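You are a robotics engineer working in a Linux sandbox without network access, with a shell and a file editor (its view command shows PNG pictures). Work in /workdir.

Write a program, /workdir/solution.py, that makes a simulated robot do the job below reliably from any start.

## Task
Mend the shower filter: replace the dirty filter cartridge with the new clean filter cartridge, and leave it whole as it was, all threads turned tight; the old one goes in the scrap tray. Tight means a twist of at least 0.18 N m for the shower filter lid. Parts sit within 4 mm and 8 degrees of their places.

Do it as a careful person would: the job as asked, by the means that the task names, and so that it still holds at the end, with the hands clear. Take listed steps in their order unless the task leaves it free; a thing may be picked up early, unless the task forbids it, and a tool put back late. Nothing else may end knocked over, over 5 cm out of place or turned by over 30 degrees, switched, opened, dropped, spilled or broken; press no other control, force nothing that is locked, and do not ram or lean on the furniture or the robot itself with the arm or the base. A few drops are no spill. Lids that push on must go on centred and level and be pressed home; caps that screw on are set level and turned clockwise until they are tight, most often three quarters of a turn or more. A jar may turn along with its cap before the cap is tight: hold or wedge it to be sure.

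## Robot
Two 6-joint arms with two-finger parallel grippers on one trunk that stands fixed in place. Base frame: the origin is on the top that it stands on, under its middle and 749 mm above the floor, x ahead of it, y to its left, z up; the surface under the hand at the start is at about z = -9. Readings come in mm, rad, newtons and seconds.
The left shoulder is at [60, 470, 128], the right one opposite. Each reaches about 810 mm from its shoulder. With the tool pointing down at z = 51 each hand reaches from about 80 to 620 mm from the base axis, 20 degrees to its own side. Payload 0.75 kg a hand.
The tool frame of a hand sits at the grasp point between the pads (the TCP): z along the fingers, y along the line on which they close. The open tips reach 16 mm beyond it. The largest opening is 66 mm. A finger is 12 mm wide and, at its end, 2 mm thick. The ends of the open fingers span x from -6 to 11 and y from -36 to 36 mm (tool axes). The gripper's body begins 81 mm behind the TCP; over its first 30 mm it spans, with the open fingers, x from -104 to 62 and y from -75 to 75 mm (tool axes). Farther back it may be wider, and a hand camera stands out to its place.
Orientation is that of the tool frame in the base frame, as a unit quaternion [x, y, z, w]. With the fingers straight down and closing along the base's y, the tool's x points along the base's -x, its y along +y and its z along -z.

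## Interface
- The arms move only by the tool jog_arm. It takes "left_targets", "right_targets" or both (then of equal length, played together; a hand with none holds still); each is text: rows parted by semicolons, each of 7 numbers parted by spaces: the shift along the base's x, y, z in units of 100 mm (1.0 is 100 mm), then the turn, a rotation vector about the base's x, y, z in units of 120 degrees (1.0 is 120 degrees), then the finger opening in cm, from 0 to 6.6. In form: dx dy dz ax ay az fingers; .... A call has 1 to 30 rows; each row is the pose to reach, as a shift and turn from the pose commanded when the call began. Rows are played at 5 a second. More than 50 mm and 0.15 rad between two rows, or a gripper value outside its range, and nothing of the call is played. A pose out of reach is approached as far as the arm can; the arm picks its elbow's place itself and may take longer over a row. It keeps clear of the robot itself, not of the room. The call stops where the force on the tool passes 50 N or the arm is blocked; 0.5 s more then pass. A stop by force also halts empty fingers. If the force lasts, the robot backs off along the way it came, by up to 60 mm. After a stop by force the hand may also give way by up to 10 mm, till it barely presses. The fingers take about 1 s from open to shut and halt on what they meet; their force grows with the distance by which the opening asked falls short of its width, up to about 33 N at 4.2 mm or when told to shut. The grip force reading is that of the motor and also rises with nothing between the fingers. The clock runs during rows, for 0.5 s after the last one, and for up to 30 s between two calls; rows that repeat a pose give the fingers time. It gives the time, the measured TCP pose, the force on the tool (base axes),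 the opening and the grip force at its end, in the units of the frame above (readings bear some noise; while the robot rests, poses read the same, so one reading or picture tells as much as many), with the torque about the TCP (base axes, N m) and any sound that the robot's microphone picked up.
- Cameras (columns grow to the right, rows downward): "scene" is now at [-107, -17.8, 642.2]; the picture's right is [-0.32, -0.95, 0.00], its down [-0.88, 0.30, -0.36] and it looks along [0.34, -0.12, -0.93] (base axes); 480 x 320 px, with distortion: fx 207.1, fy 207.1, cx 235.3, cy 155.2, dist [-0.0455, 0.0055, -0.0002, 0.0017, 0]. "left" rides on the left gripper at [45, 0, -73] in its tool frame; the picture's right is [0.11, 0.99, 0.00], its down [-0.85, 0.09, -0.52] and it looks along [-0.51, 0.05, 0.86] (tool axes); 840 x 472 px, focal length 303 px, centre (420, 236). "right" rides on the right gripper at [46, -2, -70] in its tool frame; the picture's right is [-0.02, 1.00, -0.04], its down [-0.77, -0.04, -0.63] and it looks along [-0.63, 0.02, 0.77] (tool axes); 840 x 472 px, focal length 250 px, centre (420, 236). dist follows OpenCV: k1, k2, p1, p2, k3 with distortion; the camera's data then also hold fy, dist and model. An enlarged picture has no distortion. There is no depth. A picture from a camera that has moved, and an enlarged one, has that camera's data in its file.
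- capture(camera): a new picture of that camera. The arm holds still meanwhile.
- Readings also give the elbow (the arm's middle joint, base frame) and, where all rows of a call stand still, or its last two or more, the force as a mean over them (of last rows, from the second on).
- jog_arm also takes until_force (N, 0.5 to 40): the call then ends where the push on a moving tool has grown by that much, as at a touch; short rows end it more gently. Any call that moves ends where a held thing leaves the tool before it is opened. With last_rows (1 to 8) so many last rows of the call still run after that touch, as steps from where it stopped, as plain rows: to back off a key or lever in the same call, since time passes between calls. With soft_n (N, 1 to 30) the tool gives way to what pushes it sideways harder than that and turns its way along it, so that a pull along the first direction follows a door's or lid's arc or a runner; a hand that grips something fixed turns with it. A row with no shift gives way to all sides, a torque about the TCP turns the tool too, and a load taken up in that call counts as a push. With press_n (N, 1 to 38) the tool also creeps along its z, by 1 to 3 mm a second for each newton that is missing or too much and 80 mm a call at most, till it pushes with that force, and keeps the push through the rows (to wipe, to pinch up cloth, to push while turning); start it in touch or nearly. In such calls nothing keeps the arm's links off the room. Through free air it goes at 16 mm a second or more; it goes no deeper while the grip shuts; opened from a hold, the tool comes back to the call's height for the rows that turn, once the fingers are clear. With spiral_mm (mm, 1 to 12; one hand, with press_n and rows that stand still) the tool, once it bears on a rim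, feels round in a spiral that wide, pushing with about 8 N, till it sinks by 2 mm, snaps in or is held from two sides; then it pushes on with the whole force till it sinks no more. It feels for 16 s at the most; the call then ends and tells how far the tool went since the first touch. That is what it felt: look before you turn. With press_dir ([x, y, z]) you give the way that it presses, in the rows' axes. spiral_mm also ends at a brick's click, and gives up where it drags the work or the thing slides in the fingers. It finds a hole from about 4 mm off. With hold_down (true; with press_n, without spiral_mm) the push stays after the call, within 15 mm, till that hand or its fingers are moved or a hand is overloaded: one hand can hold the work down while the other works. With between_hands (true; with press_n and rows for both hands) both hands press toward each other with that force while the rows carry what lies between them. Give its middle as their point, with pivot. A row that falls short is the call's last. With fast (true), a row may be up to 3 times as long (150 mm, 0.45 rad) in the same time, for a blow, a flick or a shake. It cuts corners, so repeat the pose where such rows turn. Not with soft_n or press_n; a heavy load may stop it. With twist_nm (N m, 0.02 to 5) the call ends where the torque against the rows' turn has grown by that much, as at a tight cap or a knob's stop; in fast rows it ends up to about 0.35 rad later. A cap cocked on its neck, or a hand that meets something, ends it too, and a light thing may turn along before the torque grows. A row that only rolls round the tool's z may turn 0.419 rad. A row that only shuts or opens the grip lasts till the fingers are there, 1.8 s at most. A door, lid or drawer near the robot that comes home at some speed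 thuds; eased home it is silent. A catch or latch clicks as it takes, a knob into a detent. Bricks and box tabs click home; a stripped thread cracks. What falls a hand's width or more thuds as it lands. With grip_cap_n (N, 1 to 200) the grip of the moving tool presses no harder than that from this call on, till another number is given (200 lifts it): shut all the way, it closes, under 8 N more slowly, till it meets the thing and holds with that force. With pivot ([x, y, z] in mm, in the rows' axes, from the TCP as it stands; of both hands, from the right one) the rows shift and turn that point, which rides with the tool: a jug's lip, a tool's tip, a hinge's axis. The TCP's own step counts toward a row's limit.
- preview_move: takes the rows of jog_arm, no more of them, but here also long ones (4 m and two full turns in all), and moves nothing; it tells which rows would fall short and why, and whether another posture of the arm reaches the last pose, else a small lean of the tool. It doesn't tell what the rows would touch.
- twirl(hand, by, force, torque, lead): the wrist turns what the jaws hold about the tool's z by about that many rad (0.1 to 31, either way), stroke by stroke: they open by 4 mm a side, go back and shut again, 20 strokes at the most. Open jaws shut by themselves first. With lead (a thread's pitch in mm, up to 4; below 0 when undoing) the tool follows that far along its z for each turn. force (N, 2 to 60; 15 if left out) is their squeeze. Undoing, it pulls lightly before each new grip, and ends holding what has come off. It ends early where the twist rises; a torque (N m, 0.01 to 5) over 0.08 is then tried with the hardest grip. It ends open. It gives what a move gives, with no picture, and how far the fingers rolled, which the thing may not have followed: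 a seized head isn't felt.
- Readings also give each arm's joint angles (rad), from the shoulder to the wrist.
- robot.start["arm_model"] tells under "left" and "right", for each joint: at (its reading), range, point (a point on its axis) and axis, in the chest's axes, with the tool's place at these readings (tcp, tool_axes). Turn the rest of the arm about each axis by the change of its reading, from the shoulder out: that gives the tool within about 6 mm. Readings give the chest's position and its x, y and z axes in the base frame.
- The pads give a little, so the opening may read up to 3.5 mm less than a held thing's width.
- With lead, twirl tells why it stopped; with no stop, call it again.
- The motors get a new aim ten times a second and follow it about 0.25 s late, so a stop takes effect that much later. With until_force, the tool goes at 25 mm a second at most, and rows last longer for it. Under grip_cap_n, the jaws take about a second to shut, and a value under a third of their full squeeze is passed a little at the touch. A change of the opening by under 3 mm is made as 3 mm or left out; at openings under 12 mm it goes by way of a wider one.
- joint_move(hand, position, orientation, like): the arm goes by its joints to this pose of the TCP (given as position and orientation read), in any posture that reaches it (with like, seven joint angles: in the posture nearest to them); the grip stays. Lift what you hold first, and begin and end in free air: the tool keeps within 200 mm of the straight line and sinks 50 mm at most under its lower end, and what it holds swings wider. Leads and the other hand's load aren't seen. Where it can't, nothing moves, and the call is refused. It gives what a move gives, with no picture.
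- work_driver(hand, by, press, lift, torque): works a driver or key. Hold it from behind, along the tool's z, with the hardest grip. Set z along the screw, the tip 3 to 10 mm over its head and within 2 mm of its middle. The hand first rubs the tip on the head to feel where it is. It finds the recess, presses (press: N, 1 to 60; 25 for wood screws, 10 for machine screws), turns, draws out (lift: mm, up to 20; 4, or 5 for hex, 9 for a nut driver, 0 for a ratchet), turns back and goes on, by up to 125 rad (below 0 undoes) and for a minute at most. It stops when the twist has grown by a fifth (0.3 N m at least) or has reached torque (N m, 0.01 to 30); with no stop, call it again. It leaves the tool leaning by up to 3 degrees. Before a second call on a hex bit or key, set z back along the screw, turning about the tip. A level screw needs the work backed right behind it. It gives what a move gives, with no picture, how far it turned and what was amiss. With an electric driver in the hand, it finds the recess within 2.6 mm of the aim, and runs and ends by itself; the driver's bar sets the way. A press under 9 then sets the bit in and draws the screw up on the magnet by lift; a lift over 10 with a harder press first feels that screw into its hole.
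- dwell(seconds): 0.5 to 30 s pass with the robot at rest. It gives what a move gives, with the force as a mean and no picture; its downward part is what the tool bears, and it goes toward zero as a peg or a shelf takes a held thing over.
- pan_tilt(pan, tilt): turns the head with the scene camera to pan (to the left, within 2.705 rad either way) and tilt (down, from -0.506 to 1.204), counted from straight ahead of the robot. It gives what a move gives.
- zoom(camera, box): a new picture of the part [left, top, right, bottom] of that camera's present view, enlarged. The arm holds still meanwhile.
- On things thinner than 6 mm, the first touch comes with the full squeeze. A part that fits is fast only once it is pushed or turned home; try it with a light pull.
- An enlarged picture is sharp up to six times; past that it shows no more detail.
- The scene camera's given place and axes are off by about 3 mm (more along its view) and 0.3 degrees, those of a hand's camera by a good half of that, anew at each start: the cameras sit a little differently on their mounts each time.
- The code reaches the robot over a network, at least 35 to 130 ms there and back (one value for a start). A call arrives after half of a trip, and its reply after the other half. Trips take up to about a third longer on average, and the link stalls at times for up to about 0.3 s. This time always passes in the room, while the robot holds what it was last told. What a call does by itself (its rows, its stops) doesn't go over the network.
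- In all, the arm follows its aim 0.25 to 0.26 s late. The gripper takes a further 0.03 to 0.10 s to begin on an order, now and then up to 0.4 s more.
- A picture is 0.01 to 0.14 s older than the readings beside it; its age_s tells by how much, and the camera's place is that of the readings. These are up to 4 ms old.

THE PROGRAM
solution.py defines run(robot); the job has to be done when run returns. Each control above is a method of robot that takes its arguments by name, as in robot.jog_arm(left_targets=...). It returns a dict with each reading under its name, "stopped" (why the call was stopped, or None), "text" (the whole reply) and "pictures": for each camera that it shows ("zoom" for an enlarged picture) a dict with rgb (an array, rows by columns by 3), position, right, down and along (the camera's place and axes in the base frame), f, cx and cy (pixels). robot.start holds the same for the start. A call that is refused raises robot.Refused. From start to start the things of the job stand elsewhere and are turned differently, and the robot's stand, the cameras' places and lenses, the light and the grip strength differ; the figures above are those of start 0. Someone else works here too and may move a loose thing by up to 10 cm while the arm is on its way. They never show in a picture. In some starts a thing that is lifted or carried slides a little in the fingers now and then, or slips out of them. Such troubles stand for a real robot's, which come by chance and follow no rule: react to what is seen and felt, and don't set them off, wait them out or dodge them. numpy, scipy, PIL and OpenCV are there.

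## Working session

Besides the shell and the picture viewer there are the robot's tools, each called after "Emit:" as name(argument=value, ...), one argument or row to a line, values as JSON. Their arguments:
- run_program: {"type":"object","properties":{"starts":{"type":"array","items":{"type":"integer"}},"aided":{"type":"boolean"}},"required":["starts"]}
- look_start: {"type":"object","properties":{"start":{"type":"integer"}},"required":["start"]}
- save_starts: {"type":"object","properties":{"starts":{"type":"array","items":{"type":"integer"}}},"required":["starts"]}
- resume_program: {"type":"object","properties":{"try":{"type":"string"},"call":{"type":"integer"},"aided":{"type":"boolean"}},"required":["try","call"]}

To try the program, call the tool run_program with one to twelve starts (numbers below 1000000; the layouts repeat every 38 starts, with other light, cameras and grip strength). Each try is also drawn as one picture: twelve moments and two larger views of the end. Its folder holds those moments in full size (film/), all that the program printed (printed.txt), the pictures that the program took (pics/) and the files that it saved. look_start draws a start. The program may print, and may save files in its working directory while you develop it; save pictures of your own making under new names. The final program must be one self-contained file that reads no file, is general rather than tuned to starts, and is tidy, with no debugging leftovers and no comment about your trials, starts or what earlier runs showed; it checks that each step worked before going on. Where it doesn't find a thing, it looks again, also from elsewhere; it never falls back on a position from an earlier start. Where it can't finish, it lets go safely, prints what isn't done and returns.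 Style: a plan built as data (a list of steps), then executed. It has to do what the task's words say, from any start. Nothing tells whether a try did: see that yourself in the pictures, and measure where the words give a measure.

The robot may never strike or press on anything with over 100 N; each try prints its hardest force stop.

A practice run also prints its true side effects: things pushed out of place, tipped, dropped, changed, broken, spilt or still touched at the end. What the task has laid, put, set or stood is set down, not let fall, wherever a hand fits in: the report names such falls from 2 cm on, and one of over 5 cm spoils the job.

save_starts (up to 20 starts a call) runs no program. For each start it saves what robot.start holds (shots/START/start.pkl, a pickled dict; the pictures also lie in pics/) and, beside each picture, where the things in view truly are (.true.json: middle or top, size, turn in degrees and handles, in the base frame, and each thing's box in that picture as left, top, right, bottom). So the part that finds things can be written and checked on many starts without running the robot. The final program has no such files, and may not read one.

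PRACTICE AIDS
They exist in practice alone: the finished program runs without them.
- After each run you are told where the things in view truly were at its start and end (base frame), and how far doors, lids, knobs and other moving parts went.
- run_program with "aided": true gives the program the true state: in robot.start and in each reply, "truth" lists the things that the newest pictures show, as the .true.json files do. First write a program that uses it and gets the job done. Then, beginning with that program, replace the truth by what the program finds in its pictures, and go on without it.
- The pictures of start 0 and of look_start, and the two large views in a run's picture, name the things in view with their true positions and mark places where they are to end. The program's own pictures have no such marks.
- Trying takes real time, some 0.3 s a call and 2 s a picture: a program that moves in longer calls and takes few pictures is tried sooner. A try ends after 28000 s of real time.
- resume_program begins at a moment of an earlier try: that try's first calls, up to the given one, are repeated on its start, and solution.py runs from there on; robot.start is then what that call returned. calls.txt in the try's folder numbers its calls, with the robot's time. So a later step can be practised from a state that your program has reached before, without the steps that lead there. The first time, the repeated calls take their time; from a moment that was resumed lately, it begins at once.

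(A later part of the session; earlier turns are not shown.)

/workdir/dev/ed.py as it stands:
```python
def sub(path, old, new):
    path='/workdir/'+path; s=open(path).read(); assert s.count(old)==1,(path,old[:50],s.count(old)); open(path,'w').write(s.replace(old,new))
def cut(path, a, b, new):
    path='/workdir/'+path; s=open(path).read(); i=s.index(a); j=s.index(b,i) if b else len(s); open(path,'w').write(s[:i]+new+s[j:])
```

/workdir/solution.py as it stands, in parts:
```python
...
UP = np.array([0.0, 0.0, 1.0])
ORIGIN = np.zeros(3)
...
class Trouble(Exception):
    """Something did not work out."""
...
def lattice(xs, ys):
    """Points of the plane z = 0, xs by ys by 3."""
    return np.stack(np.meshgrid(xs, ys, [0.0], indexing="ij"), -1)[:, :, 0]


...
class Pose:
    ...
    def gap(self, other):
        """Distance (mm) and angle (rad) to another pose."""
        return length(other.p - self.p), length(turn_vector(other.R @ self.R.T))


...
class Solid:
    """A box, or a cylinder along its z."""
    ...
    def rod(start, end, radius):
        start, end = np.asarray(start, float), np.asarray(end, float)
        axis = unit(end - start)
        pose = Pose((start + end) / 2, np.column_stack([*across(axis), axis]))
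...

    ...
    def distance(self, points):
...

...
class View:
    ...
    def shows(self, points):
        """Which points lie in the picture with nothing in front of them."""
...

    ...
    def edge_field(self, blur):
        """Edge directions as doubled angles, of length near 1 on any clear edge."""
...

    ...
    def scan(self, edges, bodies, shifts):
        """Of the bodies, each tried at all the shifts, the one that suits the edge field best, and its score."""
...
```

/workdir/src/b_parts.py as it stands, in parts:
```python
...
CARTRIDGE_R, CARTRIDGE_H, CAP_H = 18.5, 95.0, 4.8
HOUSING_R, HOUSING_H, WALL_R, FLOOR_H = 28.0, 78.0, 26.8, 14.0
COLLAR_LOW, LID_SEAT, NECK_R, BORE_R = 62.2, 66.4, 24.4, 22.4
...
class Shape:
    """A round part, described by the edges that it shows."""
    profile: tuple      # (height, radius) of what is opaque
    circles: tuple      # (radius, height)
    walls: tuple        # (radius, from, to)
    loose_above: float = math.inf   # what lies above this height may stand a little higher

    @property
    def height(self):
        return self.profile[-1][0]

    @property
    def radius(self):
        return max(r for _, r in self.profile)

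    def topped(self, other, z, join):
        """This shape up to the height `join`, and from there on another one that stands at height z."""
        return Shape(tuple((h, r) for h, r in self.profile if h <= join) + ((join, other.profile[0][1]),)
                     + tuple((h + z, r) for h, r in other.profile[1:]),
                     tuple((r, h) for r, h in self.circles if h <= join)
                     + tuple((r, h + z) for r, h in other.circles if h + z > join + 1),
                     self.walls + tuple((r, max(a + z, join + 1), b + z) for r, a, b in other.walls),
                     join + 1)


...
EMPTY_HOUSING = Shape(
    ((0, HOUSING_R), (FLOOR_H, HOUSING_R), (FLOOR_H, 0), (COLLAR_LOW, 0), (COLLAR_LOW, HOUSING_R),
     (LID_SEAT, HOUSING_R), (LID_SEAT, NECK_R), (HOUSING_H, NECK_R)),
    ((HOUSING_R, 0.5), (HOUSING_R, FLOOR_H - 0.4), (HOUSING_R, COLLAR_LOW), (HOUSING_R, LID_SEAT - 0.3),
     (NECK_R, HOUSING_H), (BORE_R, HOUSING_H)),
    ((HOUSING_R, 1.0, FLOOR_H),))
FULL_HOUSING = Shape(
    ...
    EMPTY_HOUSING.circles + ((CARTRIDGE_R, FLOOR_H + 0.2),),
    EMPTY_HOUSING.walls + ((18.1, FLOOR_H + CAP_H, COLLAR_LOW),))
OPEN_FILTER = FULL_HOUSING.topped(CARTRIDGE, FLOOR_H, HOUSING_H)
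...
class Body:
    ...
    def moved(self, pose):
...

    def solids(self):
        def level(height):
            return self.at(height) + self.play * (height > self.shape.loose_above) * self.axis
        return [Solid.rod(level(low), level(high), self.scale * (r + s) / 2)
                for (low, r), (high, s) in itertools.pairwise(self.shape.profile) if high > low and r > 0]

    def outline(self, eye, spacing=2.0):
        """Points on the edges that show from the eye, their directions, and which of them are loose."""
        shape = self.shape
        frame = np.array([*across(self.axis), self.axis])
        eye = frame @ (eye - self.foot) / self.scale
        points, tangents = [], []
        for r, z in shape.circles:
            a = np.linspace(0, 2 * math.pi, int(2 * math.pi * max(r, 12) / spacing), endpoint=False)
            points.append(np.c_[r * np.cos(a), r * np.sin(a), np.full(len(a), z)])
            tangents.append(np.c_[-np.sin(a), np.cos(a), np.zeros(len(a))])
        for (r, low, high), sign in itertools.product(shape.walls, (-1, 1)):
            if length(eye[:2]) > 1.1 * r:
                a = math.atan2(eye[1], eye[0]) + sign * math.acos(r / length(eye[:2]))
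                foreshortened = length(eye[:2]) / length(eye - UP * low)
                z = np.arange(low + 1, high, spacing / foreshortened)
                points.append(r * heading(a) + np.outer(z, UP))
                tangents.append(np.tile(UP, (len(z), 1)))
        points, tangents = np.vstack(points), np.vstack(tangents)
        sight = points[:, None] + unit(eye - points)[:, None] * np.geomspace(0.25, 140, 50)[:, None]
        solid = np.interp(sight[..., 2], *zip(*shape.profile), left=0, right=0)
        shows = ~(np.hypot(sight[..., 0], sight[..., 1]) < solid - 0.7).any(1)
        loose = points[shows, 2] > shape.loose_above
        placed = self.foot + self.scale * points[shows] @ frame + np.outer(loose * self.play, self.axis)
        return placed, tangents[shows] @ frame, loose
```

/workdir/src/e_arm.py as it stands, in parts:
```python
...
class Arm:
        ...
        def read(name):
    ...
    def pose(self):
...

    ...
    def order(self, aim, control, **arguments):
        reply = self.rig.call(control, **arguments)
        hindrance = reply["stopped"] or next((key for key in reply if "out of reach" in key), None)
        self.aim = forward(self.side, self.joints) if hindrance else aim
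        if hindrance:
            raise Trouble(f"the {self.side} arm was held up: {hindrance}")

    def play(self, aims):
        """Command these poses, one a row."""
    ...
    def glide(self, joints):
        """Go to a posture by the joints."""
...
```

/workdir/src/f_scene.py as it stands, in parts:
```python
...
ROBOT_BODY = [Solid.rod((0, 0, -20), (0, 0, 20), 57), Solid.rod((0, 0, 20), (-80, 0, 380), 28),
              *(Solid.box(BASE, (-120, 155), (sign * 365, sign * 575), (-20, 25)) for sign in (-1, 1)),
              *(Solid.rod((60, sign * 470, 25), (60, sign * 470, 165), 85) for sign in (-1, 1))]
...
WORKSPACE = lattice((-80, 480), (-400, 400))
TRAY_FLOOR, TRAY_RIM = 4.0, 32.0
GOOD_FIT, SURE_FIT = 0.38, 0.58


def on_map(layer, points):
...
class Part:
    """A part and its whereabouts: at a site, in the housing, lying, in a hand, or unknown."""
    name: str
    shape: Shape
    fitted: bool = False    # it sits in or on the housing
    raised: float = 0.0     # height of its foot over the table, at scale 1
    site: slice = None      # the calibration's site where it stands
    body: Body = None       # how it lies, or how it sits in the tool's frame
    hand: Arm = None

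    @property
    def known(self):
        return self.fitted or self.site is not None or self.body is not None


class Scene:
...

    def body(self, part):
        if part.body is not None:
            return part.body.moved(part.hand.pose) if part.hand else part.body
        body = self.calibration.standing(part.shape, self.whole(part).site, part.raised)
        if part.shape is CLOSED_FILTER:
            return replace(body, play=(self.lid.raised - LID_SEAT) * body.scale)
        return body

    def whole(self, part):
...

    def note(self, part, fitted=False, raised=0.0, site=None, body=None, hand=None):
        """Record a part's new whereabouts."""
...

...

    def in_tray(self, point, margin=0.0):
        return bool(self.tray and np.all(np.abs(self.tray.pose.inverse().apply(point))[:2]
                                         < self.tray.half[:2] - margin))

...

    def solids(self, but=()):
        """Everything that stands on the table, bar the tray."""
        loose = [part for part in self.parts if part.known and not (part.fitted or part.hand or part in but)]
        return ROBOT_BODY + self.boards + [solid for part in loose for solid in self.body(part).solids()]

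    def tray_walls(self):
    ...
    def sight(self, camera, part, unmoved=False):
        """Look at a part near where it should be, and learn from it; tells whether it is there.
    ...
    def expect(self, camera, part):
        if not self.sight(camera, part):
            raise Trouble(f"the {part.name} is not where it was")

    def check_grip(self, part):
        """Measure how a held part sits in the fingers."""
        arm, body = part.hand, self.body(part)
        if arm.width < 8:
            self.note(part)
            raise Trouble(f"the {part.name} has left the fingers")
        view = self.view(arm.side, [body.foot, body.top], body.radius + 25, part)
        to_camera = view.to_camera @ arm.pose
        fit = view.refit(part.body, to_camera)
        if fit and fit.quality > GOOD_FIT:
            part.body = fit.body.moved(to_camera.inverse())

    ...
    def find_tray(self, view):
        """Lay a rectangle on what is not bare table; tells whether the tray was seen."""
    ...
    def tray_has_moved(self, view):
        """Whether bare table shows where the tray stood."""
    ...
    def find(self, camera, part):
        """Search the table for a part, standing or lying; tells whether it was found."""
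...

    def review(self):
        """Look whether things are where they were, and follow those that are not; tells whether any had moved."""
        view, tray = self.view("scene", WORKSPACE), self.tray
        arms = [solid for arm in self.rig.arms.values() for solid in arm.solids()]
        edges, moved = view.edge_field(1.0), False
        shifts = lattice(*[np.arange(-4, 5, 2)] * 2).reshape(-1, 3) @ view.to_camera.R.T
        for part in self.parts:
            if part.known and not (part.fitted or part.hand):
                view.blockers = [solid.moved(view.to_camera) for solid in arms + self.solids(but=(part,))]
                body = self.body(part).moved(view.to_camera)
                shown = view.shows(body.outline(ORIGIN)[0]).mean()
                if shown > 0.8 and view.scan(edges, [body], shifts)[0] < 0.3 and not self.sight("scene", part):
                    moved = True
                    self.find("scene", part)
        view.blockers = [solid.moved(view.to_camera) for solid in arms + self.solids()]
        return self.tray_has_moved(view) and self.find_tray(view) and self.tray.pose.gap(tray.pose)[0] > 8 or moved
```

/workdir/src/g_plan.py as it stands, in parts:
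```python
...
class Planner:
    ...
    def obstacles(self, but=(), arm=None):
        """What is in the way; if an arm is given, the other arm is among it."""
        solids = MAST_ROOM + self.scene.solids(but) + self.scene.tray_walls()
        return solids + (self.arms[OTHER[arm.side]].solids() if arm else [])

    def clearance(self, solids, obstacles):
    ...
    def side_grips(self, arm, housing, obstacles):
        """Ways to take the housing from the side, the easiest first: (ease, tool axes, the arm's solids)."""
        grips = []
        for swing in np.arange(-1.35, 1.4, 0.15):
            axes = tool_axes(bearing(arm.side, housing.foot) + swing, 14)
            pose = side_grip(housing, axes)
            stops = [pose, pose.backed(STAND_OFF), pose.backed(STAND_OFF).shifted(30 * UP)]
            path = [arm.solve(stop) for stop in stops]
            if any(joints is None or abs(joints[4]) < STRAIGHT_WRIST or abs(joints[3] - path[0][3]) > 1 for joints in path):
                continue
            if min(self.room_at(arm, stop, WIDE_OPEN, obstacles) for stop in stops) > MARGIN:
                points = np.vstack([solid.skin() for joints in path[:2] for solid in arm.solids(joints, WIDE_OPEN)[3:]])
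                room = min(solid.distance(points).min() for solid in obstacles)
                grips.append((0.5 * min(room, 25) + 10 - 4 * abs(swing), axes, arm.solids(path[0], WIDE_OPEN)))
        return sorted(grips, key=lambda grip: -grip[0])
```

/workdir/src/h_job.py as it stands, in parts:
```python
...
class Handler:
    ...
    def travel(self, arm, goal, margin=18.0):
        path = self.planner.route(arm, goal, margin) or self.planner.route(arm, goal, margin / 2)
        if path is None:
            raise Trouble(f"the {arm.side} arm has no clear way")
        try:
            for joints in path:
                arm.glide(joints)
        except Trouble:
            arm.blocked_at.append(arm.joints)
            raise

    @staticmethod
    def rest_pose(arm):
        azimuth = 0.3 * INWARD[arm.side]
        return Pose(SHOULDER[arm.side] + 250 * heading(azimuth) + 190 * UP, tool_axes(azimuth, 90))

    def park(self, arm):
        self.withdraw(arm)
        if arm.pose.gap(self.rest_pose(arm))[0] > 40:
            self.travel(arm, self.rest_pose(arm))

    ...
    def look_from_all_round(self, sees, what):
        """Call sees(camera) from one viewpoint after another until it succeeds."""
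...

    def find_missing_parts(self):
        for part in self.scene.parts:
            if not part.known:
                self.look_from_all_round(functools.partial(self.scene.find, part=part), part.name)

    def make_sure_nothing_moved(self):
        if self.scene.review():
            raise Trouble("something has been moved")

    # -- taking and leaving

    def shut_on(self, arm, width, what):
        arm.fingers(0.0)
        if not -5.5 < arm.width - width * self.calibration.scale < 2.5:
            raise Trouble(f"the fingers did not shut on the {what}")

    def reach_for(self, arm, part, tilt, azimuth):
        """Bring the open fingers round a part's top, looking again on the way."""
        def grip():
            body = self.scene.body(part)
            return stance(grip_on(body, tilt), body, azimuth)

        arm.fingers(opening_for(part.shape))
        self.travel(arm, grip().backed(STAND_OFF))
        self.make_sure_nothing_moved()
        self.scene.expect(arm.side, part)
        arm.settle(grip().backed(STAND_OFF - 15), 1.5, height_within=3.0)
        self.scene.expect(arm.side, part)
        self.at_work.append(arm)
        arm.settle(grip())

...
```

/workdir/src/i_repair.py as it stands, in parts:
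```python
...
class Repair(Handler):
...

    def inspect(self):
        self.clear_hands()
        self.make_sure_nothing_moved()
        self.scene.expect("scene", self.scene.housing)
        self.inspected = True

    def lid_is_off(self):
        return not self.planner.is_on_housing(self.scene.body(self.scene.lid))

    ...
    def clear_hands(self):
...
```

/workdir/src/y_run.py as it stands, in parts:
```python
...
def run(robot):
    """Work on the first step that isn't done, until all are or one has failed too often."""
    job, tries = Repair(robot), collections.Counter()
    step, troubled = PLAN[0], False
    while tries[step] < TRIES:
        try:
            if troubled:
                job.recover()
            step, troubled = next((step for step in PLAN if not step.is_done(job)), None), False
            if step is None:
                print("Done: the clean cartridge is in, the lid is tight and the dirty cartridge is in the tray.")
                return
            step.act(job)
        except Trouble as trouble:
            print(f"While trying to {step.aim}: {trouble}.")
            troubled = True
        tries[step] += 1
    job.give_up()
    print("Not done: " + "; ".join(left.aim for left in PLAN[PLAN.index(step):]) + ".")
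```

Emit:
run_program(
  starts=[10,13,15,16],
  aided=true,
)

```text
start 10: the program ran to its end; ended at 444 s after 323 calls; force stops 0; side effects: none; picture: runs/036_start10/film.png
truly, at the start (base frame, mm): shower filter housing middle [211.0, -149.0, 32.0], turned -53.0 degrees; clean filter cartridge middle [107.0, -132.0, 40.0], turned -49.0 degrees; shower filter lid middle [211.0, -149.0, 92.0], turned -53.0 degrees; dirty filter cartridge middle [211.0, -149.0, 54.0], turned -53.0 degrees; scrap tray top [141.0, 72.0, -3.0], turned -74.0 degrees; leaflet middle [452.0, -67.0, 125.0], turned -93.0 degrees
truly, at the end (base frame, mm): shower filter housing middle [210.0, -154.0, 32.0], turned -53.0 degrees; clean filter cartridge middle [210.0, -153.0, 54.0], turned -67.0 degrees; shower filter lid middle [210.0, -154.0, 92.0], turned -172.0 degrees; dirty filter cartridge middle [143.0, 73.0, 44.0], turned -33.0 degrees; scrap tray top [141.0, 72.0, -3.0], turned -74.0 degrees; leaflet middle [452.0, -67.0, 125.0], turned -93.0 degrees

start 13: the program ran to its end; ended at 402 s after 320 calls; force stops 0; side effects: none; picture: runs/036_start13/film.png
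truly, at the start (base frame, mm): shower filter housing middle [212.0, -108.0, 37.0], turned -97.0 degrees; clean filter cartridge middle [163.0, -201.0, 46.0], turned -118.0 degrees; shower filter lid middle [212.0, -108.0, 104.0], turned -97.0 degrees; dirty filter cartridge middle [212.0, -108.0, 61.0], turned -97.0 degrees; scrap tray top [97.0, 134.0, -1.0], turned -91.0 degrees
truly, at the end (base frame, mm): shower filter housing middle [214.0, -113.0, 37.0], turned -96.0 degrees; clean filter cartridge middle [214.0, -113.0, 61.0], turned -120.0 degrees; shower filter lid middle [214.0, -113.0, 104.0], turned 153.0 degrees; dirty filter cartridge middle [99.0, 141.0, 50.0], turned -73.0 degrees; scrap tray top [97.0, 134.0, -1.0], turned -91.0 degrees

start 15: the program ran to its end; ended at 337 s after 261 calls; force stops 0; side effects: none; picture: runs/036_start15/film.png
truly, at the start (base frame, mm): shower filter housing middle [189.0, 134.0, 40.0], turned -20.0 degrees; clean filter cartridge middle [175.0, -201.0, 49.0], turned -113.0 degrees; shower filter lid middle [189.0, 134.0, 107.0], turned -20.0 degrees; dirty filter cartridge middle [189.0, 134.0, 64.0], turned -20.0 degrees; scrap tray top [96.0, 239.0, 2.0], turned -84.0 degrees
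truly, at the end (base frame, mm): shower filter housing middle [189.0, 127.0, 40.0], turned -22.0 degrees; clean filter cartridge middle [175.0, -201.0, 49.0], turned -113.0 degrees; shower filter lid middle [228.0, 311.0, 35.0], turned -57.0 degrees; dirty filter cartridge middle [225.0, 237.0, 49.0], turned -86.0 degrees; scrap tray top [96.0, 239.0, 2.0], turned -84.0 degrees; leaflet middle [443.0, 133.0, 121.0], turned -84.0 degrees; scrap tray middle [96.0, 239.0, 14.0], turned -84.0 degrees

start 16: the program ran to its end; ended at 421 s after 315 calls; force stops 0; side effects: none; picture: runs/036_start16/film.png
truly, at the start (base frame, mm): shower filter housing middle [157.0, -68.0, 39.0], turned -55.0 degrees; clean filter cartridge middle [68.0, -184.0, 48.0], turned 63.0 degrees; shower filter lid middle [157.0, -68.0, 104.0], turned -84.0 degrees; dirty filter cartridge middle [157.0, -68.0, 62.0], turned -55.0 degrees; scrap tray top [95.0, 175.0, 3.0], turned -99.0 degrees; leaflet middle [342.0, -44.0, 134.0], turned -91.0 degrees; scrap tray middle [95.0, 175.0, 14.0], turned -99.0 degrees
truly, at the end (base frame, mm): shower filter housing middle [158.0, -73.0, 39.0], turned -54.0 degrees; clean filter cartridge middle [158.0, -72.0, 62.0], turned 51.0 degrees; shower filter lid middle [158.0, -73.0, 102.0], turned -37.0 degrees; dirty filter cartridge middle [96.0, 171.0, 52.0], turned -118.0 degrees; scrap tray top [94.0, 171.0, 3.0], turned -99.0 degrees; leaflet middle [342.0, -44.0, 134.0], turned -91.0 degrees; scrap tray middle [94.0, 171.0, 14.0], turned -99.0 degrees
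```

```bash
cd /workdir && python3 dev/rep.py 036 | uniq -f1 | cut -c1-200; grep -n 'scrap' runs/036_start16/out.txt | cut -c1-200; awk '/## +scrap_dirty/{f=1} f' runs/036_start15/out.txt | grep -v -e ' zoom ' -e ' capt ' | cut -c1-170 | head -50
```

```text
036_start10 l5.4 
   X122 {'stopped (right hand)': 'the held thing left the tool; the commanded pose is now the measured one'} 
   !122 the right arm was held up: stopped (right hand): the held thing left the tool; the commanded pose is now the m 
   !123 the lid has left the fingers. dirR0 cleR0 lidR15 lidR0 T23 pl-1.1 DONE 323 t 443.0 cpu 64
036_start13 l5.4 pl-0.6 dirR15 cleR0 lidR0 T26 pl-1.2 DONE 320 t 401.7 cpu 52
036_start15 r5.4 pl-0.8 dirL15 nosee156 MOVED 
   !162 something has been moved. lidL0 nosee184 
   !184 the lid is not where it was. lidL0 
   !201 the left hand does not come to its place. lidL0 nosee213 
   !213 the lid is not where it was. lidL0 nosee222 
   !222 the lid is not where it was. lidL0 nosee231 
   !231 the lid is not where it was. lidL0 
   !248 the left hand does not come to its place. lidL0 nosee259 
   !259 the lid is not where it was. 
   #! Not done: unscrew the lid and stand it aside; put the dir 261 t 337.2 cpu 70
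036_start16 l5.4 pl-1.1 dirL15 cleR0 lidR0 T29 pl-1.5 DONE 315 t 420.4 cpu 56
168:##  scrap_dirty_cartridge 127 177.5
199:  151 jog_ L n5 d(0.0 -0.2 -14.2) r0 > (97.0 174.7 94.3) q-1.41 F(1 1 20) T-0.04 w33.7 | dirty 95,171,52 y-118 t1 | scrap 94,171,14 y-99 t0
##  scrap_dirty_cartridge 130 173.7
# pick dirty cartridge left tilt 15
  131 join hand=right position=[196.   77.5  62.4]
  132 join hand=right position=[288.8  58.5 136.4]
  133 join hand=right position=[373.4  17.2 218. ]
  134 join hand=right position=[414.6 -49.  282.1]
  135 join hand=right position=[ 408.7 -113.1  329.4]
  136 join hand=right position=[ 400.7 -276.7  309.8]
  137 join hand=right position=[ 296.3 -401.8  328.5]
  138 jog_ L n3 d(0.0 0.0 0.0) r0 > (244.6 207.9 126.3) q0.06 F(3 -5 -2) T-0.06 w56.5
  139 join hand=left position=[246.1 208.  146.2]
  140 join hand=left position=[177.5 134.1 177.7]
  141 join hand=left position=[180.2 138.6 157.9]
 review ok
 sight left dirty cartridge True q0.71 pl0.6~0.2 su[1.7] err [-1.9  1.9 -3. ]
  144 jog_ L n4 d(2.5 -3.8 -14.0) r0 > (180.4 136.2 141.8) q0.07 F(-0 -0 3) T0.06 w56.5
 sight left dirty cartridge True q0.72 pl0.5~0.2 su[1.3] err [-1.8  2.1 -3. ]
  146 jog_ L n7 d(-0.2 -8.7 -29.0) r0 > (182.6 127.7 112.1) q0.09 F(1 -0 4) T-0.04 w56.5 | lid 228,311,35 y-57 t0
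  147 jog_ L n3 d(0.0 0.0 0.0) r0 > (182.1 127.1 111.3) q0.09 F(1 -3 4) T-0.08 w37.7 | dirty 189,136,64 y-20 t1
  148 jog_ L n15 d(0.1 -0.7 92.9) r2 > (182.2 127.8 194.5) q0.09 F(0 -1 -5) T0.04 w37.7 | housi 189,137,40 y-20 t0 | dirty 189,136,147 y-20 t1
 grip dirty cartridge q0.71 top[-1.5  0.  -8.1] ax[-15.   -0.7] err [-1.7  1.5 -2.8]
  150 join hand=left position=[174.5 140.4 204.7] | dirty 188,157,153 y-95 t12
  151 join hand=left position=[161.6 157.  217.4] | dirty 168,167,168 y-172 t1
  152 join hand=left position=[ 87.2 205.9 158.8] | dirty 97,215,110 y-173 t1
  153 join hand=left position=[ 92.5 234.4 141.4] | dirty 99,244,94 y-173 t1
 grip dirty cartridge q0.73 top[-1.8 -0.7 -7.3] ax[-15.1  -0.6] err [-2.6 -1.1 -2.1]
 sight scene lid False q0.09 pl0.0~1.5 su[] err [ 13.4 -89.   -2.2]
 sight scene lid True q0.45 pl0.0~1.5 su[5.4] err [ -33.7 -169.    -1. ]
# find scene lid True err [ -33.7 -169.    -1. ]
# review MOVED
#! While trying to put the dirty cartridge in the scrap tray: something has been moved.
  163 jog_ L n2 d(-1.4 -2.3 0.7) r0 > (91.8 234.8 137.2) q-2.52 F(1 -1 -2) T-0.07 w37.7 | dirty 99,244,94 y-173 t1
 grip dirty cartridge q0.74 top[-1.6 -0.1 -8.4] ax[-14.8  -0.8] err [-1.7 -1.5 -1.4]
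  165 join hand=left position=[185.8 230.9 185. ] | dirty 188,242,137 y-173 t1
  166 join hand=left position=[271.5 226.6 146.8] | dirty 271,233,99 y-86 t1
  167 join hand=left position=[221.1 229.2 113. ] | dirty 224,238,63 y-86 t1
 grip dirty cartridge q0.66 top[-1.5 -0.1 -8.1] ax[-15.   -0.7] err [-2.6  1.3 -2.2]
 review ok
  170 jog_ L n3 d(3.0 2.5 -10.6) r1 > (223.0 232.4 101.1) q-1.64 F(-1 -1 3) T0.03 w37.7 | dirty 225,239,57 y-86 t0
  171 jog_ L n5 d(-1.1 -0.6 -14.2) r0 > (224.0 231.1 93.0) q-1.66 F(1 3 18) T-0.10 w37.4 | dirty 225,237,49 y-86 t0
# lower dirty cartridge -0.2 err [-2.2  1.6 -2.9]
 grip dirty cartridge q0.67 top[-1.5  0.2 -8.6] ax[-14.6   0. ] err [-2.6  1.7 -2.4]
  173 jog_ L n2 d(2.7 -2.7 10.3) r1 > (223.8 230.8 93.3) q-1.66 F(-1 -1 1) T0.03 w37.4
  174 jog_ L n3 d(0.0 0.0 0.0) r0 > (225.0 230.0 93.4) q-1.66 F(3 -3 0) T-0.01 w57.4
  175 jog_ L n7 d(11.6 8.4 48.7) r1 > (234.0 239.5 137.5) q-1.65 F(0 -0 -4) T-0.05 w57.4
 sight left dirty cartridge True q0.68 pl0.0~1.5 su[1.7] err [-2.3  1.7 -2.5]
  177 join hand=left position=[292.2 302.5 238.9]
  178 join hand=left position=[299.7 393.1 331.3]
 review ok
##  take_lid_off 179 230.3
```

```bash
cd /workdir && awk '/^  116 /{f=1} /^  131 /{f=0} f' runs/036_start10/out.txt | grep -v -e ' capt ' | cut -c1-330; grep -n -A3 '# pick lid right tilt 15' runs/036_start10/out.txt | cut -c1-200; cat runs/036_start10/printed.txt | head
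```

```text
  116 jog_ R n14 d(0.0 0.0 1.7) r51 > (210.1 -150.7 138.6) q-2.72 F(1 -1 -0) T-0.07 w17.7 | housi 210,-150,32 y-52 t1 | lid 211,-151,101 y26 t2 | dirty 210,-151,54 y-51 t1
  117 jog_ R n4 d(1.3 -0.2 18.3) r1 > (209.7 -151.2 149.3) q-2.72 F(-0 -0 -6) T0.07 w17.7 | housi 210,-151,32 y-52 t1 | lid 211,-152,112 y26 t2
# comes_off True
  118 jog_ R n8 d(-0.9 -1.6 35.4) r0 > (209.0 -151.8 185.2) q-2.72 F(0 -1 -5) T0.06 w17.7 | lid 210,-153,147 y26 t2
  119 zoom camera=right
 grip lid q0.65 top[ 2.9 -1.4  5.2] ax[ 2.1 -0.3] err [-5.9 -1.  -1. ]
  120 join hand=right position=[ 240.6 -207.6  218. ] | lid 244,-211,173 y-11 t7
  121 join hand=right position=[ 180.1 -227.1  162.2] | lid 182,-240,125 y-31 t16
  122 join hand=right position=[ 134.5 -199.9   85.3] STOP stopped (right hand): the held thing left the tool; the commanded pose is now the measured one EXTRA {'stopped (right hand)': 'the held thing left the tool; the commanded pose is now the measured one'} | housi 210,-150,32 y-52 t1 | lid 159,-207,28 y-107 t0
#! While trying to unscrew the lid and stand it aside: the right arm was held up: stopped (right hand): the held thing left the tool; the commanded pose is now the measured one.
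  123 jog_ R n2 d(0.8 3.0 5.3) r1 > (143.6 -204.0 94.2) q-0.35 F(-2 -3 -5) T-0.08 w0.0
#! While trying to unscrew the lid and stand it aside: the lid has left the fingers.
  124 jog_ R n2 d(0.8 2.8 3.6) r0 > (144.2 -201.7 97.2) q-0.36 F(-3 -2 -5) T-0.05 w0.0
  125 jog_ R n3 d(0.0 0.0 0.0) r0 > (144.1 -201.3 97.2) q-0.36 F(-1 2 -4) T0.07 w40.0
  126 jog_ R n7 d(5.2 5.1 52.8) r1 > (148.6 -195.3 148.7) q-0.36 F(-1 -0 -5) T-0.02 w40.0
  127 jog_ L n2 d(-0.9 0.5 4.7) r0 > (205.1 -144.6 45.4) q0.95 F(5 -8 -4) T-0.02 w49.6
  128 jog_ L n3 d(0.0 0.0 0.0) r0 > (205.2 -144.8 45.6) q0.95 F(5 -10 -4) T-0.01 w65.6 | housi 211,-150,32 y-52 t0 | dirty 211,-150,54 y-51 t0
  129 jog_ L n7 d(23.6 41.1 10.8) r0 > (225.7 -105.0 53.6) q0.90 F(6 -10 -7) T0.20 w65.6
  130 join hand=right position=[ 156.2 -165.3  158.1]
261:# pick lid right tilt 15
262-  194 jog_ R n3 d(0.0 0.0 0.0) r0 > (208.7 -150.6 137.1) q-0.03 F(-0 -0 -5) T-0.01 w40.0
263-  195 join hand=right position=[150.7 -70.4 152.7]
264-  196 join hand=right position=[ 125.2 -145.1  125. ]
```

```bash
cd /workdir && cat > /tmp/e6.py <<'E'
exec(open('/workdir/dev/ed.py').read())
# see-through wall as a solid
sub('src/b_parts.py','''    loose_above: float''','''    panes: tuple = ()   # (radius, from, to) of what is see-through
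    loose_above: float''')
sub('src/b_parts.py','''                     join + 1)''','''                     self.panes, join + 1)''')
sub('src/b_parts.py','''    ((HOUSING_R, 1.0, FLOOR_H),))''','''    ((HOUSING_R, 1.0, FLOOR_H),),
    ((WALL_R, FLOOR_H, COLLAR_LOW),))''')
sub('src/b_parts.py','''((18.1, FLOOR_H + CAP_H, COLLAR_LOW),))''','''((18.1, FLOOR_H + CAP_H, COLLAR_LOW),),
    EMPTY_HOUSING.panes)''')
cut('src/b_parts.py','        return [Solid.rod(level(low)','    def outline','''        rings = [((r + s) / 2, low, high) for (low, r), (high, s) in itertools.pairwise(self.shape.profile)]
        return [Solid.rod(level(low), level(high), self.scale * r)
                for r, low, high in (*rings, *self.shape.panes) if high > low and r > 0]

''')
# blocked postures
cut('src/h_job.py','        try:\n            for joints in path','    @staticmethod\n    def rest_pose','''        for joints in path:
            arm.glide(joints)

''')
sub('src/e_arm.py','''        if hindrance:
''','''        if hindrance:
            if control == "joint_move" and "held thing" not in hindrance:
                self.blocked_at.append(self.joints)
''')
# lost parts
sub('src/f_scene.py','''    hand: Arm = None
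''','''    hand: Arm = None
    zone: Solid = None      # where it may be, while it is lost
''')
sub('src/f_scene.py','''    def body(self, part):
''','''    def body(self, part):
        if not self.whole(part).known:
            raise Trouble(f"the {self.whole(part).name} has to be found again")
''')
sub('src/f_scene.py','''    def in_tray(''','''    def lose(self, part):
        body = self.body(part)
        self.note(part)
        part.zone = Solid.rod(body.middle - 500 * UP, body.middle + body.shape.height / 2 * UP, STRAY + body.radius)

    def in_tray(''')
sub('src/f_scene.py','GOOD_FIT, SURE_FIT = 0.38, 0.58\n','GOOD_FIT, SURE_FIT = 0.38, 0.58\nSTRAY = 100.0   # how far a thing may have been moved\n')
sub('src/f_scene.py','''        if not self.sight(camera, part):
            raise Trouble''','''        if not self.sight(camera, part):
            self.lose(self.whole(part))
            raise Trouble''')
sub('src/f_scene.py','''        if arm.width < 8:
            self.note(part)
''','''        if arm.width < 8:
            self.lose(part)
''')
cut('src/f_scene.py','    def review(','','''    def review(self):
        """Look whether things are where they were, and follow those that are not.
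        Gives solids at the places that have changed."""
        view, tray, changed = self.view("scene", WORKSPACE), self.tray, []
        if self.tray_has_moved(view) and self.find_tray(view) and self.tray.pose.gap(tray.pose)[0] > 8:
            changed += [tray, self.tray]
        arms = [solid for arm in self.rig.arms.values() for solid in arm.solids()]
        edges = view.edge_field(1.0)
        shifts = lattice(*[np.arange(-4, 5, 2)] * 2).reshape(-1, 3) @ view.to_camera.R.T
        for part in self.loose_parts():
            view.blockers = [solid.moved(view.to_camera) for solid in arms + self.solids(but=(part,))]
            body = self.body(part).moved(view.to_camera)
            shown = view.shows(body.outline(ORIGIN)[0]).mean()
            if shown > 0.8 and view.scan(edges, [body], shifts)[0] < 0.3 and not self.sight("scene", part):
                changed += self.body(part).solids()
                self.lose(part)
                if self.find("scene", part):
                    changed += self.body(part).solids()
        return changed

''')
sub('src/f_scene.py','''    def solids(self, but=()):
        """Everything that stands on the table, bar the tray."""
        loose = [part for part in self.parts if part.known and not (part.fitted or part.hand or part in but)]
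        return ROBOT_BODY + self.boards + [solid for part in loose for solid in self.body(part).solids()]
''','''    def loose_parts(self):
        return [part for part in self.parts if part.known and not (part.fitted or part.hand)]

    def lost_parts(self):
        return [part for part in self.parts if not part.known]

    def solids(self, but=()):
        """Everything that stands on the table, bar the tray."""
        return ROBOT_BODY + self.boards + [solid for part in self.loose_parts() if part not in but
                                           for solid in self.body(part).solids()]
''')
sub('src/g_plan.py','''+ self.scene.tray_walls()
        return solids''','''+ self.scene.tray_walls()
        solids += [part.zone for part in self.scene.lost_parts() if part.zone]
        return solids''')
cut('src/h_job.py','    def find_missing_parts','    # -- taking','''    def find_lost_parts(self):
        for part in self.scene.lost_parts():
            self.look_from_all_round(functools.partial(self.scene.find, part=part), part.name)

    def look_round(self, arm):
        """Before a hand closes in: make sure that nothing near it has been moved."""
        below = arm.pose.p - np.outer(np.arange(0, 250, 25), UP)
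        if any(solid.distance(below).min() < 90 for solid in self.scene.review()):
            raise Trouble("something has been moved")

''')
sub('src/h_job.py','''        self.make_sure_nothing_moved()
        self.scene.expect''','''        self.look_round(arm)
        self.scene.expect''')
sub('src/h_job.py','''        self.make_sure_nothing_moved()
        return azimuth''','''        self.look_round(part.hand)
        return azimuth''')
sub('src/i_repair.py','''        self.make_sure_nothing_moved()
        scene.expect(arm.side''','''        self.look_round(arm)
        scene.expect(arm.side''')
sub('src/i_repair.py','''                    self.make_sure_nothing_moved()
''','''                    scene.review()
''')
cut('src/i_repair.py','    def inspect','    def lid_is_off','''    def inspect(self):
        self.clear_hands()
        self.scene.review()
        self.scene.expect("scene", self.scene.housing)
        self.inspected = True

''')
s=open('/workdir/src/i_repair.py').read().replace('find_missing_parts','find_lost_parts'); open('/workdir/src/i_repair.py','w').write(s)
sub('src/y_run.py','            if troubled:\n','            if troubled or job.scene.lost_parts():\n')
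E
python3 /tmp/e6.py && dev/mk.sh full && grep -n "make_sure\|find_missing" solution.py; tail -c 100 src/f_scene.py | od -c | tail -3; head -c 30 src/g_plan.py; python3 -m pyflakes solution.py 2>&1 | head -3
```

```text
0000120                   r   e   t   u   r   n       c   h   a   n   g
0000140   e   d  \n  \n
0000144
# ----------------------------
python3.13: No module named pyflakes
```

Emit:
run_program(
  starts=[15,17,18,19,20,21],
  aided=true,
)

```text
start 15: the program ran to its end; ended at 415 s after 316 calls; force stops 0; side effects: none; picture: runs/037_start15/film.png
truly, at the start (base frame, mm): shower filter housing middle [189.0, 134.0, 40.0], turned -20.0 degrees; clean filter cartridge middle [175.0, -201.0, 49.0], turned -113.0 degrees; shower filter lid middle [189.0, 134.0, 107.0], turned -20.0 degrees; dirty filter cartridge middle [189.0, 134.0, 64.0], turned -20.0 degrees; scrap tray top [96.0, 239.0, 2.0], turned -84.0 degrees
truly, at the end (base frame, mm): shower filter housing middle [188.0, 139.0, 40.0], turned -21.0 degrees; clean filter cartridge middle [189.0, 139.0, 64.0], turned -43.0 degrees; shower filter lid middle [188.0, 139.0, 107.0], turned 130.0 degrees; dirty filter cartridge middle [100.0, 243.0, 53.0], turned 109.0 degrees; scrap tray top [96.0, 239.0, 2.0], turned -84.0 degrees; leaflet middle [443.0, 133.0, 121.0], turned -84.0 degrees; scrap tray middle [96.0, 239.0, 14.0], turned -84.0 degrees

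start 17: the program ran to its end; ended at 631 s after 463 calls; force stops 0; side effects: none; picture: runs/037_start17/film.png
truly, at the start (base frame, mm): shower filter housing middle [164.0, 42.0, 35.0], turned 59.0 degrees; clean filter cartridge middle [23.0, 136.0, 43.0], turned -86.0 degrees; shower filter lid middle [164.0, 42.0, 94.0], turned -125.0 degrees; scrap tray top [113.0, -204.0, 2.0], turned 88.0 degrees; scrap tray middle [113.0, -204.0, 12.0], turned 88.0 degrees
truly, at the end (base frame, mm): shower filter housing middle [249.0, 108.0, 35.0], turned 28.0 degrees; clean filter cartridge middle [249.0, 108.0, 56.0], turned -91.0 degrees; shower filter lid middle [249.0, 108.0, 93.0], turned 20.0 degrees; dirty filter cartridge middle [114.0, -203.0, 47.0], turned -39.0 degrees; scrap tray top [114.0, -204.0, 2.0], turned 88.0 degrees; scrap tray middle [114.0, -204.0, 12.0], turned 88.0 degrees

start 18: the program ran to its end; ended at 16 s after 19 calls; force stops 0; side effects: none; picture: runs/037_start18/film.png
truly, at the start (base frame, mm): shower filter housing middle [8.0, 162.0, 31.0], turned 135.0 degrees; clean filter cartridge middle [0.0, 321.0, 40.0], turned -19.0 degrees; shower filter lid middle [8.0, 162.0, 95.0], turned -176.0 degrees; scrap tray top [135.0, -98.0, -3.0], turned 105.0 degrees
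truly, at the end (base frame, mm): shower filter housing middle [8.0, 162.0, 31.0], turned 135.0 degrees; clean filter cartridge middle [0.0, 321.0, 40.0], turned -19.0 degrees; shower filter lid middle [8.0, 162.0, 95.0], turned -176.0 degrees; scrap tray top [135.0, -98.0, -3.0], turned 105.0 degrees

start 19: the program ran to its end; ended at 16 s after 19 calls; force stops 0; side effects: none; picture: runs/037_start19/film.png
truly, at the start (base frame, mm): shower filter housing middle [9.0, 100.0, 36.0], turned 115.0 degrees; clean filter cartridge middle [260.0, 86.0, 44.0], turned -143.0 degrees; shower filter lid middle [9.0, 100.0, 97.0], turned -44.0 degrees; scrap tray top [133.0, -102.0, 2.0], turned 90.0 degrees
truly, at the end (base frame, mm): shower filter housing middle [9.0, 100.0, 36.0], turned 115.0 degrees; clean filter cartridge middle [260.0, 86.0, 44.0], turned -143.0 degrees; shower filter lid middle [9.0, 100.0, 97.0], turned -44.0 degrees; scrap tray top [133.0, -102.0, 2.0], turned 90.0 degrees

start 20: the program ran to its end; ended at 415 s after 318 calls; force stops 0; side effects: none; picture: runs/037_start20/film.png
truly, at the start (base frame, mm): shower filter housing middle [112.0, 130.0, 36.0], turned 100.0 degrees; clean filter cartridge middle [86.0, 222.0, 45.0], turned 82.0 degrees; shower filter lid middle [112.0, 130.0, 99.0], turned -86.0 degrees; scrap tray top [66.0, -168.0, 2.0], turned 103.0 degrees
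truly, at the end (base frame, mm): shower filter housing middle [112.0, 134.0, 36.0], turned 103.0 degrees; clean filter cartridge middle [112.0, 134.0, 58.0], turned -13.0 degrees; shower filter lid middle [112.0, 134.0, 98.0], turned 41.0 degrees; dirty filter cartridge middle [58.0, -173.0, 49.0], turned 53.0 degrees; scrap tray top [66.0, -168.0, 2.0], turned 103.0 degrees

start 21: the program ran to its end; ended at 488 s after 346 calls; force stops 0; side effects: none; picture: runs/037_start21/film.png
truly, at the start (base frame, mm): shower filter housing middle [209.0, 3.0, 38.0], turned 78.0 degrees; clean filter cartridge middle [84.0, 59.0, 47.0], turned 177.0 degrees; shower filter lid middle [209.0, 3.0, 105.0], turned 78.0 degrees; dirty filter cartridge middle [209.0, 3.0, 63.0], turned 78.0 degrees; scrap tray top [30.0, -251.0, 0.0], turned 90.0 degrees; scrap tray middle [30.0, -251.0, 11.0], turned 90.0 degrees
truly, at the end (base frame, mm): shower filter housing middle [209.0, 7.0, 38.0], turned 83.0 degrees; clean filter cartridge middle [208.0, 7.0, 63.0], turned -139.0 degrees; shower filter lid middle [209.0, 7.0, 105.0], turned 74.0 degrees; dirty filter cartridge middle [20.0, -252.0, 51.0], turned -97.0 degrees; scrap tray top [30.0, -251.0, 0.0], turned 90.0 degrees; scrap tray middle [30.0, -251.0, 11.0], turned 90.0 degrees
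```

```bash
cd /workdir && python3 dev/rep.py 037 | uniq -f1 | cut -c1-200; tail -12 runs/037_start18/out.txt | cut -c1-170;  grep -n 'housi' runs/037_start17/out.txt | sed -E 's/ (hand=|n[0-9]+ d).*\| housi/ housi/' | cut -c1-60 | awk '{split($(NF>5?5:4),a,","); print}' | awk 'NR%6==1' | tr '\n' ';'
```

```text
037_start15 r5.4 pl-0.6 dirL15 cleR30 lidL0 T39 pl-0.7 DONE 316 t 413.6 cpu 58
037_start17 l5.4 
   X126 {'stopped in row 8 (right hand)': 'the held thing left the tool; the commanded pose is now the measu 
   !126 the right arm was held up: stopped in row 8 (right hand): the held thing left the tool; the commanded pose is  nosee141 MOVED r5.4 
   X187 {'stopped in row 14 (left hand)': 'the held thing left the tool; the commanded pose is now the measu 
   !187 the left arm was held up: stopped in row 14 (left hand): the held thing left the tool; the commanded pose is n pl-0.3 dirR30 cleL0 lidL0 T54 pl-0.7 DONE 463 t 629.9 cpu 80
037_start18 
   !12 the left camera has not seen the filter. 
   #! Not done: calibrate both arms on the filter; unscrew the  19 t 3.5 cpu 12
037_start19 
   !12 the left camera has not seen the filter. 
   #! Not done: calibrate both arms on the filter; unscrew the  19 t 3.5 cpu 13
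037_start20 r5.4 pl-0.5 dirL30 cleL15 lidL0 T30 pl-1.0 DONE 318 t 413.8 cpu 56
037_start21 r5.4 pl-1.4 dirR15 cleL0 lidL0 T29 pl-1.6 DONE 346 t 486.5 cpu 71
##  calibrate 17 3.5
#! While trying to calibrate both arms on the filter: the left camera has not seen the filter.
  18 zoom camera=scene
 review ok
##  calibrate 18 3.5
#! While trying to calibrate both arms on the filter: the left camera has not seen the filter.
  19 zoom camera=scene
 review ok
##  calibrate 19 3.5
#! While trying to calibrate both arms on the filter: the left camera has not seen the filter.
#! Not done: calibrate both arms on the filter; unscrew the lid and stand it aside; put the dirty cartridge in the scrap tray; seat the clean cartridge in the housing; se
#= calls 19 t 3.5 cpu 12
104:  74 jog_ L housi 163,42,35 y59 t0 | lid 163,42,94 y-125;130:  97 jog_ R housi 166,39,35 y59 t1 | lid 166,39,96 y-177;143:  108 jog_ R housi 164,39,35 y58 t1 | lid 164,38,99 y80 ;170:  132 jog_ L housi 133,77,52 y51 t10 | lid 133,67,114 y2;219:  169 jog_ L housi 238,111,35 y30 t0 | lid 238,111,98 y3;239:  187 jog_ L housi 250,108,36 y28 t2 | lid 250,105,99 y-;277:  216 join housi 254,107,35 y28 t0 | lid 254,107,98 y-10;309:  244 jog_ L housi 253,109,35 y28 t0 | lid 253,108,98 y1;376:  295 jog_ R housi 254,106,35 y29 t0 | dirty 254,106,123;504:  385 jog_ L housi 251,107,35 y29 t0;523:  403 jog_ L housi 250,108,35 y29 t0 | clean 250,108,56 ;539:  418 jog_ L housi 250,108,35 y28 t0 | clean 250,108,56 ;565:  442 jog_ L housi 250,108,35 y28 t0 | clean 249,108,56 ;
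```

```bash
cd /workdir && awk '/^  112 /{f=1} /^  150 /{f=0} /^  183 /{f=1} /^  192 /{f=0} f' runs/037_start17/out.txt | grep -v -e ' capt ' -e ' zoom ' | sed -E 's/STOP.*one.\}/STOP/' | cut -c1-220
```

```text
  112 jog_ R n14 d(0.0 0.0 0.0) r52 > (157.3 45.1 162.6) q2.64 F(1 4 -1) T0.08 w39.6
  114 jog_ R n5 d(3.7 -4.3 -23.7) r1 > (158.1 41.9 139.3) q2.65 F(3 15 2) T0.06 w39.6
  115 jog_ R n3 d(0.0 0.0 0.0) r0 > (158.2 41.8 139.3) q2.65 F(4 15 2) T0.09 w16.8
 regrip q0.69 pl0.0~1.5 play 6.2
  116 jog_ R n2 d(-5.5 4.9 -2.3) r1 > (156.8 43.0 143.6) q2.65 F(-3 -15 -4) T0.10 w16.8 | lid 163,38,103 y82 t1
  117 jog_ R n14 d(0.0 0.0 1.7) r51 > (157.0 43.6 144.7) q-2.72 F(-2 -4 -1) T-0.07 w16.8 | housi 164,38,35 y58 t1 | lid 165,38,104 y29 t0
  118 jog_ R n2 d(2.1 -1.4 5.0) r1 > (157.5 44.0 144.4) q-2.72 F(3 15 3) T0.07 w16.8 | lid 165,39,104 y29 t0
  119 jog_ R n3 d(0.0 0.0 0.0) r0 > (157.7 42.9 144.0) q-2.72 F(2 6 -0) T-0.03 w39.8 | lid 163,37,99 y29 t1
  120 jog_ R n3 d(0.6 -0.6 17.7) r0 > (157.5 41.4 158.9) q-2.72 F(-1 -5 -5) T0.05 w39.8
  121 jog_ R n14 d(0.0 0.0 0.0) r52 > (158.3 41.7 161.2) q2.64 F(0 1 -1) T0.08 w39.8 | lid 164,37,99 y29 t1
  123 jog_ R n5 d(2.0 -2.8 -20.1) r1 > (158.1 41.7 139.6) q2.65 F(2 14 1) T0.02 w39.8
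  124 jog_ R n3 d(0.0 0.0 0.0) r0 > (158.0 41.5 139.6) q2.65 F(2 13 1) T0.03 w16.8 | housi 164,39,35 y58 t1
 regrip q0.68 pl0.0~1.5 play 6.2
  125 jog_ R n2 d(-5.0 4.7 -3.4) r1 > (157.9 41.6 139.6) q2.66 F(1 1 -0) T0.11 w16.8
  126 jog_ R n14 d(0.0 0.0 1.7) r51 > (159.5 44.5 143.2) q-0.20 F(0 0 0) T0.08 w0.0 STOP | housi 157,38,39 y53 t11 | lid 158,26,101 y25 t11 | dirty 157,33,59 y53 t11
#! While trying to unscrew the lid and stand it aside: the right arm was held up: stopped in row 8 (right hand): the held thing left the tool; the commanded pose is now the measured one.
  127 jog_ R n2 d(-0.2 1.0 16.4) r2 > (159.4 45.0 148.1) q-0.20 F(-0 2 -4) T0.01 w0.0
  128 jog_ R n3 d(0.0 0.0 0.0) r0 > (159.5 45.7 151.1) q-0.20 F(1 11 0) T0.00 w40.1
  129 jog_ R n7 d(-0.7 -1.2 51.0) r1 > (158.7 43.6 207.2) q-0.20 F(-2 -11 -6) T0.13 w40.1
  130 jog_ L n2 d(-6.5 -4.0 6.4) r2 > (140.2 37.1 57.3) q0.12 F(2 2 -3) T-0.04 w46.3 | housi 152,36,41 y52 t10 | lid 152,25,103 y24 t10 | dirty 152,32,61 y52 t10
  131 jog_ L n3 d(0.0 0.0 0.0) r0 > (139.1 37.3 57.2) q0.12 F(0 2 -4) T0.07 w66.0 | housi 142,36,40 y52 t10 | lid 142,24,102 y24 t10 | dirty 142,31,60 y52 t10
  132 jog_ L n7 d(-7.4 45.4 11.4) r1 > (130.7 78.9 69.2) q0.10 F(0 -6 -7) T0.07 w66.0 | housi 133,77,52 y51 t10 | lid 133,67,114 y23 t10 | dirty 133,73,72 y51 t10
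  133 join hand=right position=[288.3 -96.8 281.9] | housi 133,77,52 y51 t9 | lid 133,67,114 y23 t9 | dirty 133,73,72 y51 t9
  134 join hand=right position=[ 330.6 -256.2  317.1]
  135 join hand=right position=[ 296.6 -392.6  326.8]
  136 join hand=left position=[220.1 147.   38.4] | housi 222,120,35 y39 t0 | lid 222,120,98 y10 t0 | dirty 222,120,56 y42 t0
  137 join hand=left position=[346.5 191.8 102.2] | housi 239,109,35 y30 t0 | lid 239,109,98 y1 t0 | dirty 239,109,56 y34 t0
  138 join hand=left position=[376.9 298.7 207.8]
  139 join hand=left position=[297.1 403.8 332.4]
 sight scene filter False q0.05 pl6.2~1.4 su[] err [-78.5 -70.6  -4.7]
 sight scene filter True q0.72 pl5.8~0.6 su[1.0] err [-0.1 -1.2 -5.4]
# find scene filter True err [-0.1 -1.2 -5.4]
# review MOVED
##  take_lid_off 144 197.0
# hold right range 5.4
  145 jog_ R n3 d(0.0 0.0 0.0) r0 > (298.8 -391.3 322.5) q-0.05 F(6 1 6) T0.05 w66.0
  146 join hand=right position=[ 303.2 -274.5  335.1]
  147 join hand=right position=[ 351.1 -156.9  248.1]
  148 join hand=right position=[345.5 -55.5 180.4]
  149 join hand=right position=[294.8   8.8 133.6]
  184 jog_ L n4 d(-2.9 2.0 -27.3) r2 > (241.2 110.3 138.2) q-2.65 F(-0 -1 3) T0.11 w39.6
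  185 jog_ L n3 d(0.0 0.0 0.0) r0 > (241.0 110.2 137.8) q-2.65 F(-0 0 3) T0.10 w16.8
 regrip q0.70 pl0.0~1.5 play 5.1
  186 jog_ L n2 d(2.0 -2.5 4.4) r1 > (241.2 110.1 137.8) q-2.65 F(-3 8 -3) T0.01 w16.8
  187 jog_ L n14 d(0.0 0.0 1.7) r51 > (254.6 121.8 139.5) q2.74 F(-1 2 -0) T0.02 w0.0 STOP | housi 250,108,36 y28 t2 | lid 250,105,99 y-10 t2 | dirty 250,107,57 y32 t2
#! While trying to unscrew the lid and stand it aside: the left arm was held up: stopped in row 14 (left hand): the held thing left the tool; the commanded pose is now the measured one.
  188 jog_ L n2 d(1.4 -1.8 9.0) r1 > (254.2 121.6 140.8) q2.74 F(-1 -1 -5) T0.09 w0.0
  189 jog_ L n3 d(0.0 0.0 0.0) r0 > (255.2 122.0 140.6) q2.74 F(0 -0 -4) T-0.06 w40.1
  190 jog_ L n7 d(-2.0 -1.4 51.9) r1 > (257.4 118.2 192.6) q2.73 F(1 -0 -5) T0.10 w40.1
  191 jog_ R n2 d(9.1 -3.1 4.9) r2 > (248.6 96.6 59.4) q-0.04 F(0 6 -5) T0.10 w46.3 | housi 255,106,36 y27 t2 | lid 255,104,99 y-11 t2 | dirty 255,105,57 y32 t2
```

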